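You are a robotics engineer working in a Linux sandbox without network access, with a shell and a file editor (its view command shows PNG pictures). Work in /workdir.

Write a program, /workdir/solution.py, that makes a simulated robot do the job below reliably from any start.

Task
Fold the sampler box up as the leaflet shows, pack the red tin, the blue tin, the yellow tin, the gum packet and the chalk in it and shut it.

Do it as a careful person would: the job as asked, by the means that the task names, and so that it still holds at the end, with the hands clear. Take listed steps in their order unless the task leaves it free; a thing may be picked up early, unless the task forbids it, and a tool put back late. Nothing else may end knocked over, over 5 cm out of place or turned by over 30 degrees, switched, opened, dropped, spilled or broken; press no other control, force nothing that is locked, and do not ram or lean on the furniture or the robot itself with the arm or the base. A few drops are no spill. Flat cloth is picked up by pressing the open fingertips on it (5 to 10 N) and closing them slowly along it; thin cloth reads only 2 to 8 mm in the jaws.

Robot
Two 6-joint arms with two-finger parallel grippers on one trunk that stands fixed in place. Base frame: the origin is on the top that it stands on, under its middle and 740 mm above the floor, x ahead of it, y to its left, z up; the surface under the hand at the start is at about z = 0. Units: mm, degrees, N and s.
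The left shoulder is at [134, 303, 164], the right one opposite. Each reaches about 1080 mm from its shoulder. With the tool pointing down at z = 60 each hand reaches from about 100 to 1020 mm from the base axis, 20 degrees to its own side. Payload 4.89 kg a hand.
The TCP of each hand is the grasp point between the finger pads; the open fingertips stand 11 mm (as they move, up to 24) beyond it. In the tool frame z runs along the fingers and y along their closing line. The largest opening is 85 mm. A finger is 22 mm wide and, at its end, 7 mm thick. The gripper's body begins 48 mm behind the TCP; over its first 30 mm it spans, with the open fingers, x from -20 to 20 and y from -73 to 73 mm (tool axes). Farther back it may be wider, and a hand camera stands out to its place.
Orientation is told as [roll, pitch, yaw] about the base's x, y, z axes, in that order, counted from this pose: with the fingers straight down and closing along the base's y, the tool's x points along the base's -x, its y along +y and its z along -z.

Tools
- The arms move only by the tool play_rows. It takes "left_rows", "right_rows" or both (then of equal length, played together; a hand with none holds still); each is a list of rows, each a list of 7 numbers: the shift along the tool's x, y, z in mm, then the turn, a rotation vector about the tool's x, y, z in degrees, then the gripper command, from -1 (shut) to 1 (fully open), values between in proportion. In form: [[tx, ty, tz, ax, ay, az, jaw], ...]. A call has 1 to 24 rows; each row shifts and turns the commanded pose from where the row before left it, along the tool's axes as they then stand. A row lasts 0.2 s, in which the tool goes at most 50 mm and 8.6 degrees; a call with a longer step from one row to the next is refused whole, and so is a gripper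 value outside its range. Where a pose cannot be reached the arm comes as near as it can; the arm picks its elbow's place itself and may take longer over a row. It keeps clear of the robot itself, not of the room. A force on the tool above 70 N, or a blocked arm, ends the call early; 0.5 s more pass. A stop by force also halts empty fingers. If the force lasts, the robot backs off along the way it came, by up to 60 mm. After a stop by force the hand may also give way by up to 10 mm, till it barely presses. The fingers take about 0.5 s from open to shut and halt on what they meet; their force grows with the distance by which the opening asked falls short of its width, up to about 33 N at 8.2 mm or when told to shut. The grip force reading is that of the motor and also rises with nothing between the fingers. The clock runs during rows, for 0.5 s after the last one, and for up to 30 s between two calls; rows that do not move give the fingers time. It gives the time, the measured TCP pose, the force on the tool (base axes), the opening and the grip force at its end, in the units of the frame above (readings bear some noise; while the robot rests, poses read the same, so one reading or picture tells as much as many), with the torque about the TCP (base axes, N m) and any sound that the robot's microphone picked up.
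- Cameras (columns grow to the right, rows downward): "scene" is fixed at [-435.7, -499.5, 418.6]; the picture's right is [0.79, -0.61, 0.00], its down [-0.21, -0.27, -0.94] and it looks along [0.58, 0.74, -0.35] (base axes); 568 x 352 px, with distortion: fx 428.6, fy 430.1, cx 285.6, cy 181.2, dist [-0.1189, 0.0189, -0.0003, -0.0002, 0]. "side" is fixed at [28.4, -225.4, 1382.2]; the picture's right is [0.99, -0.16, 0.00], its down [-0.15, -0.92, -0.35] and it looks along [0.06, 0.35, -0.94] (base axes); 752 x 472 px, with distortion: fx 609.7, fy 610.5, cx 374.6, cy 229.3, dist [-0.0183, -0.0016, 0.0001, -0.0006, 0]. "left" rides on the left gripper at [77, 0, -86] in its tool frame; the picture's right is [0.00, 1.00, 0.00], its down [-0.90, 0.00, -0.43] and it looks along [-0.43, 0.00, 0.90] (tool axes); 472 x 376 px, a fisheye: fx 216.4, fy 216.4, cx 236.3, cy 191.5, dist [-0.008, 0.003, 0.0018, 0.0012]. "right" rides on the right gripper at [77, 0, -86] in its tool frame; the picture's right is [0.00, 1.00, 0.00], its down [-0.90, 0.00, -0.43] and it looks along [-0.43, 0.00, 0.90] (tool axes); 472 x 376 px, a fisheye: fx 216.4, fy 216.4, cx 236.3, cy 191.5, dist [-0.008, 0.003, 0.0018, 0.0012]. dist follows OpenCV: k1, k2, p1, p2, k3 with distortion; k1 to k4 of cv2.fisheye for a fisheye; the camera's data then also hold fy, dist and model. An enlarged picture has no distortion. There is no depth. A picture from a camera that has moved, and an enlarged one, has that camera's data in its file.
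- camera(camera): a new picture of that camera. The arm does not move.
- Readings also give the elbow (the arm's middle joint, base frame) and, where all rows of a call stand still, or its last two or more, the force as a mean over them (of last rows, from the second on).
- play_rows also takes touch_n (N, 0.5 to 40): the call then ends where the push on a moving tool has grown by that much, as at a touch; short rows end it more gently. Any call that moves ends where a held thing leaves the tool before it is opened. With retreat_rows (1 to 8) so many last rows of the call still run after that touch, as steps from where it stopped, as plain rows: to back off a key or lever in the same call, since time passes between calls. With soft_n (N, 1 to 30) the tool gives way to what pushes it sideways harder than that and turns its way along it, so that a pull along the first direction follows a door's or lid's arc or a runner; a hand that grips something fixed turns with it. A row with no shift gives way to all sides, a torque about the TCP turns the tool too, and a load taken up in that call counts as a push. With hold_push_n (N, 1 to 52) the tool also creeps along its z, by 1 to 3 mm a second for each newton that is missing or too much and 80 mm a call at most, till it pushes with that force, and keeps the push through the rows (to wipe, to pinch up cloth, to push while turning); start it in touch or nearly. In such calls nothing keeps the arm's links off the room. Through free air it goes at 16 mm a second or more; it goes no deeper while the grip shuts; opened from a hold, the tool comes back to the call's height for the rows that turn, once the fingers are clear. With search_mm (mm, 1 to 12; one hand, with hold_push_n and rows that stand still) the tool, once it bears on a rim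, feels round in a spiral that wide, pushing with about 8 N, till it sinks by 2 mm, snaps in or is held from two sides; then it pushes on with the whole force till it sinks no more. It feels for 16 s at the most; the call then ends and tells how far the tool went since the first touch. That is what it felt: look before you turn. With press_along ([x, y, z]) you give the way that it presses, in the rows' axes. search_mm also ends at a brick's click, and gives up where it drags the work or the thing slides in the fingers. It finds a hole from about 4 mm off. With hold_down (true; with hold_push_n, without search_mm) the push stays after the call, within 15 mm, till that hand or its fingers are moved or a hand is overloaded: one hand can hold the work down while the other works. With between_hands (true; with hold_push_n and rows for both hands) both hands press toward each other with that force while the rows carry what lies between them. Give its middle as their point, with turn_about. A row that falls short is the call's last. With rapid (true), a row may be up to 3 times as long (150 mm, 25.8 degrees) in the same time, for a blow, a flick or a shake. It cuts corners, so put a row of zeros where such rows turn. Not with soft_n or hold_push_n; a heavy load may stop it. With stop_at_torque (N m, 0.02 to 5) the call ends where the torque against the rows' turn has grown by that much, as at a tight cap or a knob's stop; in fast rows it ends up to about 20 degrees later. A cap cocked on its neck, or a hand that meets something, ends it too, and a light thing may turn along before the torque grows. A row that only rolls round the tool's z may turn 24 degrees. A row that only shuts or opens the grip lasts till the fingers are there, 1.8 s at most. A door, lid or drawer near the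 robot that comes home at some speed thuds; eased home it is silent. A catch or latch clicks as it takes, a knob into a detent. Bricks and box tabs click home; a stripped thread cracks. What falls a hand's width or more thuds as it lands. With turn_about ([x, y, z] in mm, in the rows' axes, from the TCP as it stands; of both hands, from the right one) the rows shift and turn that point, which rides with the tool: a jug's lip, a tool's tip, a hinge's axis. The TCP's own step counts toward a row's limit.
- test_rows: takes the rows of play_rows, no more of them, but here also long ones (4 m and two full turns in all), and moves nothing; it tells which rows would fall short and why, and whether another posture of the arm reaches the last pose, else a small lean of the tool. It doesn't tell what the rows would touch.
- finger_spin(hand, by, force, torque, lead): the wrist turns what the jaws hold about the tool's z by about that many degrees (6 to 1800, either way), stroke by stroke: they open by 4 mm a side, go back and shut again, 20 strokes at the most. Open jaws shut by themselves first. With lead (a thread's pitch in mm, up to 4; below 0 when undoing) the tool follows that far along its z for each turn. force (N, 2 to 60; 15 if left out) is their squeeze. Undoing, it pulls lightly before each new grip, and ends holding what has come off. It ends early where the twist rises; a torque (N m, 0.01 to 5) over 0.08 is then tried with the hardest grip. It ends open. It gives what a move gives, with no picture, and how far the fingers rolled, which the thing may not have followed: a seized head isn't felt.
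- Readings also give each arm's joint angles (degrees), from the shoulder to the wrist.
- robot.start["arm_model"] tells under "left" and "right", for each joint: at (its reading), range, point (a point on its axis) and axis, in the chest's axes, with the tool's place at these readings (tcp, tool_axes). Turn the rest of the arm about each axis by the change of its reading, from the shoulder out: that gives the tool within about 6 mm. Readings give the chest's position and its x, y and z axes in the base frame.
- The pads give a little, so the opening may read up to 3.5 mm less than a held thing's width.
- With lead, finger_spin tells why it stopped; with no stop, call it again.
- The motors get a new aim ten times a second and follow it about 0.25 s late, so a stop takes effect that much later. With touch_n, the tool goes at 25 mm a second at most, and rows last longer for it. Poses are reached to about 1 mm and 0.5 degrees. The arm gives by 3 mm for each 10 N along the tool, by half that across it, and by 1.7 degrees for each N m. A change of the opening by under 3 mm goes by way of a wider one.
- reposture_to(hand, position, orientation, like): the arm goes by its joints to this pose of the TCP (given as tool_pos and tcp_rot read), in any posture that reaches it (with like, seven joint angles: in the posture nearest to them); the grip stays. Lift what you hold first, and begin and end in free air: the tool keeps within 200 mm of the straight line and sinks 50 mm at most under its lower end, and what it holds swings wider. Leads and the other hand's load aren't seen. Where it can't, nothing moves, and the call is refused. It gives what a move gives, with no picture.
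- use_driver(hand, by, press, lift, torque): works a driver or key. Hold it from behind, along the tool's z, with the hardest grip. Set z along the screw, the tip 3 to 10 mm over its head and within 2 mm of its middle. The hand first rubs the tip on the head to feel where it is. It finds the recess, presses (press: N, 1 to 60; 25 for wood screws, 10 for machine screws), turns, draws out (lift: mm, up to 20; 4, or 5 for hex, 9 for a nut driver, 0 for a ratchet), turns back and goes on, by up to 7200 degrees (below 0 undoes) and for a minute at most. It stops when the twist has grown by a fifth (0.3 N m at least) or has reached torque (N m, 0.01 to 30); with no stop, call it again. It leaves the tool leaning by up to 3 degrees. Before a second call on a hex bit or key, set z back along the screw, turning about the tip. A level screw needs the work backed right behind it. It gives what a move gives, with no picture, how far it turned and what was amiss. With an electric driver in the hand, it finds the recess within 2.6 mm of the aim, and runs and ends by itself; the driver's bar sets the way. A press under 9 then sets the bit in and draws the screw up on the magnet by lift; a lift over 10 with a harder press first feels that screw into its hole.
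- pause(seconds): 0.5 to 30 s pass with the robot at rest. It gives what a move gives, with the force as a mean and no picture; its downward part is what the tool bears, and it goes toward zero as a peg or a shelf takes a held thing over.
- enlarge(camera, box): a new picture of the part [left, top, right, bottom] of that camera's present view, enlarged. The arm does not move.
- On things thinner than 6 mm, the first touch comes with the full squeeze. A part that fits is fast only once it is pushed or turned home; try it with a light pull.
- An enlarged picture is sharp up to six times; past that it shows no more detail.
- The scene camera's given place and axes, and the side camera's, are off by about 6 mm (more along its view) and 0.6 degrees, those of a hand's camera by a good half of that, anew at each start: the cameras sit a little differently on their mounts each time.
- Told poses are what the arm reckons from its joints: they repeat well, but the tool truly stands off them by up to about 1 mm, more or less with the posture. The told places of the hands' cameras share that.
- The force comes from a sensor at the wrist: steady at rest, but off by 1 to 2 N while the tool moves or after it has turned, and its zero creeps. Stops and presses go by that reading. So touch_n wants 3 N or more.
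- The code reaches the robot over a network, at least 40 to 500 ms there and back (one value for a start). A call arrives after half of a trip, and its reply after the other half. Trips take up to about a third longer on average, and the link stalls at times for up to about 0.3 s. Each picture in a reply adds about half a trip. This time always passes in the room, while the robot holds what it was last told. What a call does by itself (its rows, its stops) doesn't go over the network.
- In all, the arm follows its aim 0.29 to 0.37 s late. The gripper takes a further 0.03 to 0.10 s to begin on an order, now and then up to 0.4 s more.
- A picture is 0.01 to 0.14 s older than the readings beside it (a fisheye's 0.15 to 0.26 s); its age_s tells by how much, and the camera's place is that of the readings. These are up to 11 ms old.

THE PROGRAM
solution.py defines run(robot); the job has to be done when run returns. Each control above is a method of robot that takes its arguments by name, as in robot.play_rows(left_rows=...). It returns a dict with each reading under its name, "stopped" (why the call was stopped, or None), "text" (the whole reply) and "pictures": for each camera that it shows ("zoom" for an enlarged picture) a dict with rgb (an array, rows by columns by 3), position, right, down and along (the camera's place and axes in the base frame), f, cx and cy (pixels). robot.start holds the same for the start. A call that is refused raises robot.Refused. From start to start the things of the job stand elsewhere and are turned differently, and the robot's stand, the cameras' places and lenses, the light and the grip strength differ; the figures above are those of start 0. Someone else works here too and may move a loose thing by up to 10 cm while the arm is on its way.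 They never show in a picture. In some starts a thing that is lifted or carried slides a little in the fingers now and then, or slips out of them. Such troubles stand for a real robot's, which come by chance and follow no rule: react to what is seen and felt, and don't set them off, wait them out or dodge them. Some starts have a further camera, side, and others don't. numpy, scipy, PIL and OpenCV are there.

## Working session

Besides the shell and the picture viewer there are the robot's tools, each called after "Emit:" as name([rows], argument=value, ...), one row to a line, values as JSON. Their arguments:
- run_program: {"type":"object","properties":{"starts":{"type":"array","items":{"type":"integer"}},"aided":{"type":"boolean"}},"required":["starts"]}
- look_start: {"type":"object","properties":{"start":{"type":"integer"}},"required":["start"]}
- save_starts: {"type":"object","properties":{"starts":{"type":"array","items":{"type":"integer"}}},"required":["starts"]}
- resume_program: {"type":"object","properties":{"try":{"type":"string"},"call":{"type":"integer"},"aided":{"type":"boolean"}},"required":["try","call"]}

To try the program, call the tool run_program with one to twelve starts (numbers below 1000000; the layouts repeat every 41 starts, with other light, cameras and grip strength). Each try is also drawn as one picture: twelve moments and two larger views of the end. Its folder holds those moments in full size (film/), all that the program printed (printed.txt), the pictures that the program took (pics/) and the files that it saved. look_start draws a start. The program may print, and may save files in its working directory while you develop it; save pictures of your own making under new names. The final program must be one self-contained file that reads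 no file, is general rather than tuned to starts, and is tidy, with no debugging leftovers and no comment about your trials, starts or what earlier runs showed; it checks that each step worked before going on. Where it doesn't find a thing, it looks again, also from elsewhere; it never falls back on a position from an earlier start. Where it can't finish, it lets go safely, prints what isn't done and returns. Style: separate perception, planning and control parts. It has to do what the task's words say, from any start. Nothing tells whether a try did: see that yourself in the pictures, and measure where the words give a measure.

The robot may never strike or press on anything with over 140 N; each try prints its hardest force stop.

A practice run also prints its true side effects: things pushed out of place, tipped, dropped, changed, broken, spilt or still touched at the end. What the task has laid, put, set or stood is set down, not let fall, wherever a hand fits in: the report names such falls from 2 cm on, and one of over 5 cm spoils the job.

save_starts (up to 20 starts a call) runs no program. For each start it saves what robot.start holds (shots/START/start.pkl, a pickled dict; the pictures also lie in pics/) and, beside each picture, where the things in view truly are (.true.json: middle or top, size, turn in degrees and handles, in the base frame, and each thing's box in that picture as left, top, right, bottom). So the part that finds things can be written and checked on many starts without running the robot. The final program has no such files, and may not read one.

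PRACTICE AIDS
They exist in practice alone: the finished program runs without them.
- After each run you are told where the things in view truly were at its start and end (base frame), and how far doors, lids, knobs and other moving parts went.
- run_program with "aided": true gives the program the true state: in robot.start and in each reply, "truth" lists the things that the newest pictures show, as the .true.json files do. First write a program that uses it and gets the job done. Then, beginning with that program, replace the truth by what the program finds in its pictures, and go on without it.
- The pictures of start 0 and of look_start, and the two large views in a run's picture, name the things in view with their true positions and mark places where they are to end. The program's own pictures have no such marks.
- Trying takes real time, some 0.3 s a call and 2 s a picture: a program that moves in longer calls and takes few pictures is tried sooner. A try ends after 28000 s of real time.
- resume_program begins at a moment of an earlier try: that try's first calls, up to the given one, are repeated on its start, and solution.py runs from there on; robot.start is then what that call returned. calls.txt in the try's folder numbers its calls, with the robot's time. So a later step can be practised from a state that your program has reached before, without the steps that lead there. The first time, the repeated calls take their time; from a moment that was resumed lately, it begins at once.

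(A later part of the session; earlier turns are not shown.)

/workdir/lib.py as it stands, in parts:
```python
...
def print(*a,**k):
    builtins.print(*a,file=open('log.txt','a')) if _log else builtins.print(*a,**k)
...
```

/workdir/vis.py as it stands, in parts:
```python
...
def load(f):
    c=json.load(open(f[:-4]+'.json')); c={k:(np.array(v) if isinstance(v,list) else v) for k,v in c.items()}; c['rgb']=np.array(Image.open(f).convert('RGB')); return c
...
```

View /workdir/start0/pics/000_side.png

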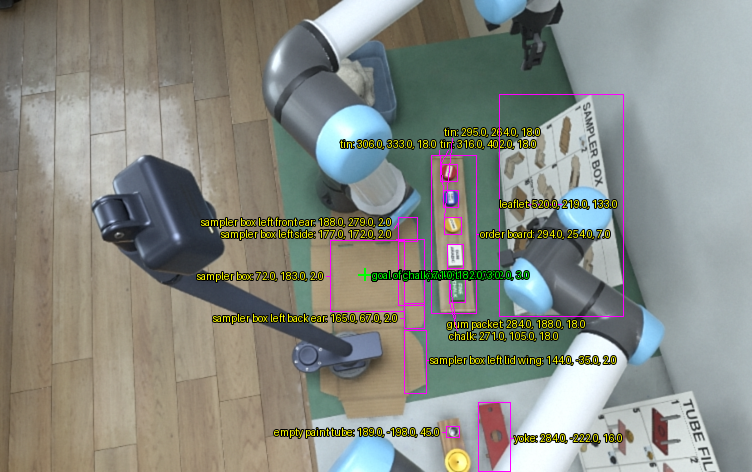

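```bash
cd /workdir && for r in 024 027 029; do echo "=== $r"; awk '/log\(traceback/{f=1;next} f' runs/${r}_start0/solution.py | cut -c1-260; done; grep -h "bite\| up \|hold" runs/02[0-7]_start0/log.txt | cut -c1-150 | head -30
```

```text
=== 024
def main(robot):
    j=Job(robot); arms=j.arms; robot.truth('',['right']); j.place=robot.place(); h='right'
    arms.aim['left']=arms.aim['left']._replace(gap=0)
    def T():
        robot.camera(camera='right'); s=robot.seen; log('      ',s.get(''),[s.get(k) for k in('front wall','wall top','inner wall','left side')],[(k,v) for k,v in arms.reading.items() if 'sound' in k or 'hear' in k])
    for v,z,g,l in((73,7,24,0),(75,8,20,0),(77,9,14,2),(78.8,10,0,4),(78.8,10,0,8),(78.8,10,0,0),(78.8,10,22,0),(78.8,10,0,0),(78.8,10,40,0),(78.8,65,40,0),(76,65,0,0),(76,50,0,0),(76,46,0,0),(76,42,0,0),(76,65,0,0)):
        arms.follow(h,[j.place.pose(tip_at([0,v,z],tool_axes(180,l,90),g))]*2,8); say(arms,h,j.place,arms.reading['right_finger_force']); T()
=== 027
def main(robot):
    j=Job(robot); arms=j.arms; j.place=Place(4,191,-100); h='right'
    for h in HANDS: arms.aim[h]=arms.aim[h]._replace(gap=0)
    grips=[tip_at([u,78.8,22],tool_axes(y),34) for u in(0,30) for y in(180,0)]
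    j.carry('right',grips,(110,222,-92))
    for s in(1,-1):
        j.fold_over('left',Crease(77.4*s,-215,90-90*s,37.6),105,(0,-30,30),holds_at([(s*u,v) for u in (10,-20) for v in (-180,-160)]),(0,-20,20)); j.look('wing')
    j.fold_over('left',Crease(0,-283.1,-90,37.9),165,(0,),holds_at([(0,v) for v in (-195,-180)])); j.look('flap')
    h='left'
    st=j.set_up(h,raising_strokes(),holds_at([(0,20)],(15,22)),20)
    arms.follow(h,st[1:3]); arms.follow(h,st[3:],14); say(arms,h,j.place); j.look('raised'); arms.wait(5)
    arms.follow(h,st[:10:-1],20); arms.shift(h,j.place.along([0,-40,40])); j.release(); j.look('let go')
    arms.bring(left=tip_at([-250,230,200],tool_axes(0,20,180)))
    h='right'
    for (x,y,w),(u,v) in zip(((316,402,39),(306,333,39),(295,264,39),(284,188,32),(271,105,32)),((-44,22),(0,22),(44,22),(-30,-38),(30,-38))):
        g=tip_at([x,y,15],tool_axes(81),w+4); o=g._replace(gap=w+20)
        arms.bring(right=shifted(o,75*Z)); arms.follow(h,[o]); arms.settle(h,o); arms.jaws(h,0); arms.shift(h,75*Z); arms.wait(1); log(arms.force(h)*100,arms.measured(h).gap)
        d=j.place.pose(tip_at([u,v,9.5],tool_axes(180),w+4))._replace(gap=0)
        arms.follow(h,[shifted(d,80*Z),shifted(d,10*Z)]); arms.follow(h,[d],4); say(arms,h,j.place); arms.jaws(h,w+8); arms.shift(h,80*Z)
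    j.look()
    robot.zoom('side',j.place.point([0,-50,0]),200)
=== 029
def tuck(robot,j):
    arms=j.arms; robot.truth('',('right','left','scene','side')); T_=robot.T
    b,l=T_['back wall']['now'],T_['lid']['now']
    A={**{k:90 for k in PANELS},'back':b,'lid':l,('wing',1):52,('wing',-1):52}
    arms.hurdles=j.place.point(skeleton(A,['lid','flap',('wing',1),('wing',-1)]))
    st={}
    for h,s in(('right',1),('left',-1)):
        S=tucking_strokes(s,b,l,52); room,i,_=roomiest(j.place,h,S); log(h,room,i); st[h]=[j.place.pose(p) for p in S[i]]
    arms.bring(**{h:shifted(st[h][0],70*Z) for h in HANDS})
    arms.together({h:st[h][:1] for h in HANDS})
    for h in HANDS: arms.settle(h,st[h][0])
    def T(tag=''):
        for h in HANDS: say(arms,h,j.place)
        robot.truth(tag,('right','left','scene'))
    T('ready')
    arms.together({h:st[h][1:6] for h in HANDS},5); T()
    for k in range(6,21,3):
        arms.together({h:st[h][k:k+3] for h in HANDS},6); T()
    arms.together({h:[shifted(st[h][-1],j.place.along([25*s,0,5])),shifted(st[h][-1],j.place.along([30*s,0,60]))] for h,s in(('right',1),('left',-1))},8); T('off')
    arms.wait(5); T()
    robot.zoom('scene',j.place.point([0,0,50]),200)
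def main(robot):
    j=Job(robot); arms=j.arms; j.place=Place(115,227,-92); j.holder='right'
    robot.T.setdefault('back wall',{})['now']=48; robot.T.setdefault('lid',{})['now']=20
    for h in HANDS: arms.aim[h]=arms.aim[h]._replace(gap=0)
    h='left'
    t=tip_at([0,15,3],tool_axes(270,28,90),x=11)
    st=j.set_up(h,raising_strokes(),[[shifted(t,75*Z),t]],20)
    arms.follow(h,st[1:3]); arms.follow(h,st[3:],14); say(arms,h,j.place); j.look('raised'); arms.wait(15)
    arms.follow(h,st[:10:-1],20); arms.shift(h,j.place.along([0,-40,40])); j.release(); j.look('let go')
    STANDBY['left']=tip_at([-250,230,200],tool_axes(0,20,180))
    arms.bring(left=STANDBY['left'])
    h='right'
    for (x,y,w),(u,v) in zip(((316,402,39),(306,333,39),(295,264,39),(284,188,32),(271,105,32)),((-44,22),(0,22),(44,22),(-30,-38),(30,-38))):
        g=tip_at([x,y,15],tool_axes(81),w+4); o=g._replace(gap=w+20)
        arms.bring(right=shifted(o,75*Z)); arms.follow(h,[o]); arms.jaws(h,0); arms.shift(h,75*Z)
        d=j.place.pose(tip_at([u,v,9.5],tool_axes(180),w+4))._replace(gap=0)
        arms.follow(h,[shifted(d,80*Z),shifted(d,10*Z)]); arms.follow(h,[d],4); arms.jaws(h,w+8); arms.shift(h,80*Z)
    j.look()
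    grips=[tip_at([50,78.8,22],tool_axes(180),34)]
    j.carry('right',grips,(112,205,-70),(110,198,-45),(110,198,-20),(105,205,-8))
    j.look('carried')
    tuck(robot,j)
   13 hold l tip [-8.9 60.9  9.7] err [-0.5  0.1  8.5] F [ 0.3  9.3 37. ] gap 0.0
   17 bite r tip [139.7 -44.6   0.5] err [3.4 0.3 1.5] F [10.4  0.2  1.6] gap 0.0
   18 up r tip [133.8 -46.6  19.3] err [ 4.6 -1.5  0.2] F [15.1 -4.3 -0.2] gap 0.0
   50 hold r tip [ 7.4 61.5  7.8] err [-0.2  0.3 14. ] F [-2.1 -8.6 34.3] gap 0.0
   57 bite l tip [-138.8  -45.9    0.3] err [-2.7 -0.8  1.3] F [-9.4 -1.7 -0.8] gap 0.0
   58 up l tip [-131.9  -46.6   19.9] err [-2.8 -1.5  0.8] F [-11.2  -4.9  -2. ] gap 0.0
   89 hold l tip [-19.6  -6.2   8.2] err [0.4 0.5 5. ] F [-4.8 -0.2 17.7] gap 0.0
   109 hold l tip [13.1 -5.6  8.2] err [-0.3 -0.   4.8] F [-4.9  0.2 17.8] gap 0.0
   130 hold r tip [16.6  5.7  8.1] err [-0.1  0.1  7. ] F [ 5.  -1.3 18.7] gap 0.0
   155 hold r tip [-20.3   6.4   8.2] err [-0.6 -0.3  6.7] F [ 5.  -0.7 17.6] gap 0.0
   13 hold l tip [-8.3 60.5  9.9] err [ 0.2 -0.2  8.8] F [ 0.4  8.8 36.8] gap 0.0
   18 bite r tip [139.8 -44.7   0.5] err [3.5 0.2 1.5] F [ 9.6 -1.   3.5] gap 0.0
   19 up r tip [134.2 -46.4  18.8] err [ 5.  -1.3 -0.3] F [14.5 -5.6 -0.5] gap 0.0
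   51 hold r tip [ 7.9 62.1  8. ] err [ 0.3  0.9 13.5] F [-2.9 -6.7 30.6] gap 0.0
   55 bite l tip [-138.5  -46.2   -0.6] err [-2.2 -1.1  0.4] F [-9.1 -3.2 -0.3] gap 0.0
   56 up l tip [-131.6  -47.1   18.8] err [-2.5 -2.  -0.3] F [-12.2  -4.5  -1.1] gap 0.0
   90 hold l tip [-18.8  -6.8   8. ] err [ 1.  -0.2  4.5] F [-5.1  0.1 17.8] gap 0.0
   111 hold l tip [13.1 -5.5  8.5] err [-0.1 -0.1  5. ] F [-4.5  0.7 17.9] gap 0.0
   133 hold r tip [17.4  6.4  8.1] err [0.6 0.8 6.9] F [ 6.5 -1.7 19.1] gap 0.0
   153 hold r tip [-19.9   6.7   8.1] err [-0.   0.1  7.1] F [ 5.4 -0.7 17.1] gap 0.0
   176 hold l tip [ -1.3 -20.8   8.2] err [ 0.5 -0.3  9.7] F [-8.1  1.6 32.2] gap 0.0
   183 bite r tip [  0.  193.6   0.5] err [-0.2  4.3  1.5] F [ 0.3 11.2  1.9] gap 0.0
   184 up r tip [  0.2 188.9  21.6] err [-0.   3.7  0.3] F [ 1.9 11.9  1.6] gap 0.0
   19 hold r tip [   8.9 -168.9    9.7] err [ 0.4 -0.3 12.1] F [ 9.  -2.5 30.7] gap 0.0
   25 bite l tip [ 124.7 -216.    -0.2] err [ 2.5 -0.9  0.9] F [ 7.6  0.4 -0.8] gap 0.0
   26 up l tip [ 118.  -216.3   18.1] err [ 3.7 -1.2  0.7] F [ 9.5 -1.2 -0.8] gap 0.0
   46 hold r tip [ -11.7 -169.1    7.9] err [-0.   0.4 13.3] F [ 9.6 -2.6 32.1] gap 0.0
   53 bite l tip [-125.4 -244.2   -0.4] err [-3.   0.9  0.6] F [-11.6  -0.5   2.1] gap 0.0
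   54 up l tip [-118.9 -245.1   17.2] err [-4.3 -0.1 -0.3] F [-17.3  -2.    1. ] gap 0.0
   71 hold r tip [  -1.7 -188.5    9.4] err [-0.2  0.1 12.2] F [ 9.2 -3.  31.4] gap 0.0
```

```bash
cd /workdir && tail -22 runs/024_start0/log.txt | cut -c1-190; grep -l "def drag\|drag" runs/*/solution.py | head; tail -3 runs/030_start0/calls.txt | cut -c1-200
```

```text
       ([3.0, 192.0, 9.0], -100.0, 5) [89.8, 69.8, 108.6, 88.5] []
   12 27.2 r tip [ 0.4 79.9  7.3] err [ 0.3  1.2 -2.4] F [2.4 0.2 1.4] gap 9.3
       ([3.0, 191.0, 2.0], -100.0, 0) [90.0, 70.8, 109.3, 88.5] []
   14 0.0 r tip [ 0.4 79.9  7.6] err [ 0.3  1.2 -2.4] F [ 3.2 -0.3  1.1] gap 21.9
       ([4.0, 191.0, 2.0], -100.0, 0) [89.7, 73.3, 105.4, 88.5] []
   16 32.8 r tip [ 0.4 79.9  7.3] err [ 0.3  1.2 -2.4] F [ 2.8 -0.7  1.1] gap 9.3
       ([3.0, 191.0, 2.0], -100.0, 0) [89.8, 74.1, 106.2, 88.5] []
   18 0.0 r tip [ 0.7 79.8  7.6] err [ 0.5  1.  -2.4] F [ 3.1 -0.6  1.2] gap 39.9
       ([4.0, 191.0, 2.0], -100.0, 0) [89.6, 75.0, 103.8, 88.5] []
   20 0.0 r tip [ 0.4 79.8 62.7] err [ 0.2  1.1 -2.3] F [2.2 0.4 0.1] gap 39.9
       ([4.0, 191.0, 2.0], -100.0, 0) [89.6, 75.0, 103.8, 88.5] []
   22 24.9 r tip [ 0.2 76.4 62.8] err [ 0.1  0.5 -2.2] F [ 2.5 -0.4  0.2] gap 0.0
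       ([4.0, 191.0, 2.0], -100.0, 0) [89.6, 75.0, 103.8, 88.5] []
   !! 24 ['heard: click, click']
   24 25.3 r tip [ 0.1 76.4 51.7] err [0.  0.5 1.7] F [ 5.2 -0.6 10.7] gap 0.0
       ([4.0, 191.0, 2.0], -100.0, 0) [89.5, 80.9, 98.2, 88.8] [('heard', 'click, click')]
   26 25.0 r tip [-0.1 76.3 51.2] err [-0.2  0.3  5.2] F [ 9.  -0.8 19.3] gap 0.0
       ([4.0, 191.0, 2.0], -100.0, 0) [89.5, 84.4, 94.7, 88.9] []
   28 25.4 r tip [-0.4 76.6 50.7] err [-0.4  0.6  8.7] F [ 9.4 -3.1 26.3] gap 0.0
       ([4.0, 192.0, 2.0], -100.0, 0) [89.6, 90.6, 88.6, 89.2] []
   30 24.9 r tip [ 0.5 76.6 63. ] err [ 0.4  0.6 -2. ] F [ 2.5 -0.1  0.6] gap 0.0
       ([4.0, 191.0, 2.0], -100.0, 0) [89.4, 90.9, 88.3, 89.3] []
456 732.6 s camera
457 732.9 s camera
458 733.2 s enlarge
```

```bash
cd /workdir && ls runs; for r in runs/0{08,09,10,11,12,13,14,15,16,17,18}_start0; do echo "== $r: $(awk '/log\(traceback/{f=1;next} f' $r/solution.py | grep -c .)"; awk '/log\(traceback/{f=1;next} f' $r/solution.py | grep -n "85\|WIDEST" | cut -c1-260 | head -3; done
```

```text
003_start4
004_start0
005_start0
006_start0
007_start0
008_start0
009_start0
010_start0
011_start0
012_start0
013_start0
014_start0
015_start0
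016_start0
017_start0
018_start0
019_start0
020_start0
021_start0
022_start0
023_start0
024_start0
025_start0
026_start0
027_start0
028_start0
029_start0
030_start0
031_start0
032_start0
== runs/008_start0: 0
== runs/009_start0: 0
== runs/010_start0: 0
== runs/011_start0: 0
== runs/012_start0: 0
== runs/013_start0: 0
== runs/014_start0: 0
== runs/015_start0: 0
== runs/016_start0: 0
== runs/017_start0: 12
== runs/018_start0: 6
```

```bash
cd /workdir && awk '/log\(traceback/{f=1;next} f' runs/017_start0/solution.py | cut -c1-240; for r in 019 020 021 022; do echo == $r;  awk '/log\(traceback/{f=1;next} f' runs/${r}_start0/solution.py | cut -c1-240 | head -14; done; head -12 runs/017_start0/log.txt | cut -c1-160
```

```text
def main(robot):
    j=Job(robot); j.place=robot.place(); arms=j.arms
    arms.bring(**STANDBY)
    j.side(1); j.look('side')
    grips=lambda s:[tip_at([s*81.3,v,24],tool_axes(y,l,90),30) for l in(0,15,30) for v in(0,45) for y in(90,-90)]
    j.carry('right',grips(1),(30,195,0)); j.look('moved')
    j.side(-1); j.look('side')
    j.carry('right',grips(1),(10,190,-100)); j.look('moved')
    for s,e in((1,1),(-1,1),(-1,-1),(1,-1)):
        j.ear(s,e,145); j.look('ear')
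    j.release(); arms.bring(**STANDBY); j.look()
    robot.zoom('side',j.place.point([0,0,0]),250)
== 019
def main(robot):
    j=Job(robot); j.place=robot.place(); arms=j.arms
    arms.bring(**STANDBY)
    j.side(1); j.look('side')
    grips=lambda s:[tip_at([s*81.3,v,24],tool_axes(y,l,90),30) for l in(0,15,30) for v in(0,55) for y in(90,-90)]
    j.carry('right',grips(1),(15,200,-8))
    j.side(-1); j.look('side')
    j.carry('right',grips(1),(-5,228,-19),(-40,230,-32),(-48,190,-44),(-20,180,-66),(5,190,-100)); j.look('moved')
    for s,e in((1,1),(-1,1),(-1,-1),(1,-1)):
        j.ear(s,e,145); j.look('ear')
    j.release(); arms.bring(**STANDBY); j.look()
    robot.zoom('side',j.place.point([0,0,0]),250)
== 020
def main(robot):
    j=Job(robot); j.place=robot.place(); arms=j.arms
    arms.bring(**STANDBY)
    j.side(1); j.look('side')
    grips=lambda s:[tip_at([s*81.3,v,24],tool_axes(y,l,90),30) for l in(0,15,30) for v in(0,55) for y in(90,-90)]
    j.carry('right',grips(1),(15,200,-8))
    j.side(-1); j.look('side')
    j.carry('right',grips(1),(-5,228,-19),(-40,230,-32),(-48,190,-44),(-20,180,-66),(5,190,-100)); j.look('moved')
    for s,e in((1,1),(-1,1),(-1,-1),(1,-1)):
        j.ear(s,e,145); j.look('ear')
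    j.release(); arms.bring(**STANDBY); j.look()
    robot.zoom('side',j.place.point([0,0,0]),250)
== 021
def main(robot):
    j=Job(robot); arms=j.arms
    for h in HANDS: arms.aim[h]=arms.aim[h]._replace(gap=0)
    g=tip_at([81.3,0,24],tool_axes(90,30,90),30)._replace(gap=0)
    R=[(19,202,-7),(-5,228,-19),(-40,230,-32),(-48,190,-44),(-20,180,-66)]
    for a,b,n in zip(R,R[1:],(1,3,4,6)):
        for p in np.linspace(a,b,n+1)[1:]:
            P=Place(*p); arms.follow('right',[P.pose(g)],10,3)
            robot.zoom('side',[0,330,0],120); s=robot.seen
            if 'right front ear' not in s: robot.camera(camera='left'); s=robot.seen
            t=robot.T['right front ear']
            log(p,P.point([-87,138,0])-[60,420,0],s.get(''),s.get('right side'),s.get('right front ear'),t['handles'],arms.reading['right_ft_torque'])
== 022
def main(robot):
    j=Job(robot); j.place=robot.place(); arms=j.arms
    arms.bring(**STANDBY)
    j.side(1); j.look('side')
    grips=lambda s:[tip_at([s*81.3,v,24],tool_axes(y,l,90),30) for l in(0,15,22,28) for v in(0,30) for y in(90,-90)]
    j.carry('right',grips(1),(10,195,-8))
    j.side(-1); j.look('side')
    j.carry('right',grips(1),(-20,224,-22),(-57,220,-34),(-60,158,-48),(-22,172,-66),(5,190,-100)); j.look('moved')
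    for s,e in((1,1),(-1,1),(-1,-1),(1,-1)):
        j.ear(s,e,150 if e>0 else 155)
    j.look('ears')
    j.front()
    j.release(); arms.bring(**STANDBY); j.look()
    robot.zoom('side',j.place.point([0,0,0]),150)
room 35 2 533
   13 hold l tip [-8.8 60.   9.8] err [-0.3 -0.7  8.7] F [ 0.4  8.4 32.9] gap 0.0
   20 bite r tip [139.9 -44.7   0.4] err [3.6 0.4 1.4] F [10.5 -1.2  4.5] gap 0.0
   21 up r tip [133.9 -46.6  18.5] err [ 4.7 -1.4 -0.6] F [14.4 -6.3  0.6] gap 0.0
   23 end r tip [ 63.  -44.3  25.7] err [0.9 0.6 3.5] F [ 4.9 -0.2  9.4] gap 0.0
T 29 side {'': ([69.0, 183.0, 2.0], -7.0, 0), 'ls': 82.6}
carry room 35.0 0
   39 grip r tip [81.7 -0.  23.9] err [ 0.5 -0.1  0.5] F [-0.1  0.4  1.7] gap 2.7
T 44 moved {'': ([30.0, 195.0, 2.0], 0.0, 0), 'ls': 82.6}
room 35 4 485
   55 hold r tip [-18.1  58.2   9.4] err [ 0.   0.2 12.1] F [-4.8 -8.1 33. ] gap 0.0
   62 bite l tip [-141.9  -45.4   -0.5] err [-5.4 -0.4  0.5] F [-23.4   0.4   1.9] gap 0.0
```

```bash
cd /workdir && df -h . | tail -1; du -sh runs; ls runs/030_start0/pics | head -5; ls runs/022_start0/pics | head -8; grep -n camera runs/022_start0/calls.txt | head -3; python3 -c "
import json,glob
N={}
for f in glob.glob('shots/[0-5]/pics/*.true.json'):
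    d=json.load(open(f))
    for t in d['things']: N[t['name']]=t
print(list(N))
import pickle; s=pickle.load(open('shots/0/start.pkl','rb')); print(list(s)); print({k:v for k,v in s['pictures']['left'].items() if k!='rgb'})
"; cat runs/022_start0/printed.txt | tail -5 | cut -c1-300
```

```text
/dev/vda        252G  1.9G   80G   3% /
311M	runs
460_side.json
460_side.png
461_right.json
461_right.png
462_left.json
000_left.json
000_left.png
000_right.json
000_right.png
000_scene.json
000_scene.png
000_side.json
000_side.png
26:26 54.0 s camera
27:27 54.3 s camera
63:63 119.3 s camera
['sampler box', 'tin', 'sampler box inside', 'gum packet', 'chalk', 'order board', 'leaflet', 'sampler box inner wall', 'sampler box wall top', 'sampler box left front ear', 'painting t-shirt', 'sampler box front wall', 'tube socket', 'basket', 'sampler box left lid wing', 'sampler box left back ear', 'yoke', 'empty paint tube', 'sampler box left side', 'sampler box lid flap']
['stopped', 'text', 'clock', 'left_tool_pos', 'left_tcp_rot', 'left_ft_force', 'left_ft_torque', 'left_finger_gap', 'left_finger_force', 'left_joint angles', 'left_elbow', 'right_tool_pos', 'right_tcp_rot', 'right_ft_force', 'right_ft_torque', 'right_finger_gap', 'right_finger_force', 'right_joint angles', 'right_elbow', 'chest position', 'chest axes', 'pictures', 'arm_model']
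{'position': array([384.1, 515.2, 417.5]), 'right': array([ 4.e-04,  1.e+00, -3.e-04]), 'down': array([ 9.036e-01, -2.000e-04,  4.284e-01]), 'along': array([ 4.284e-01, -4.000e-04, -9.036e-01]), 'f': 216.4, 'cx': 236.3, 'cy': 191.5, 'fy': 216.4, 'dist': array([-0.008 ,  0.003 ,  0.0018,  0.0012]), 'model': 'fisheye', 'age_s': 0.215}
```

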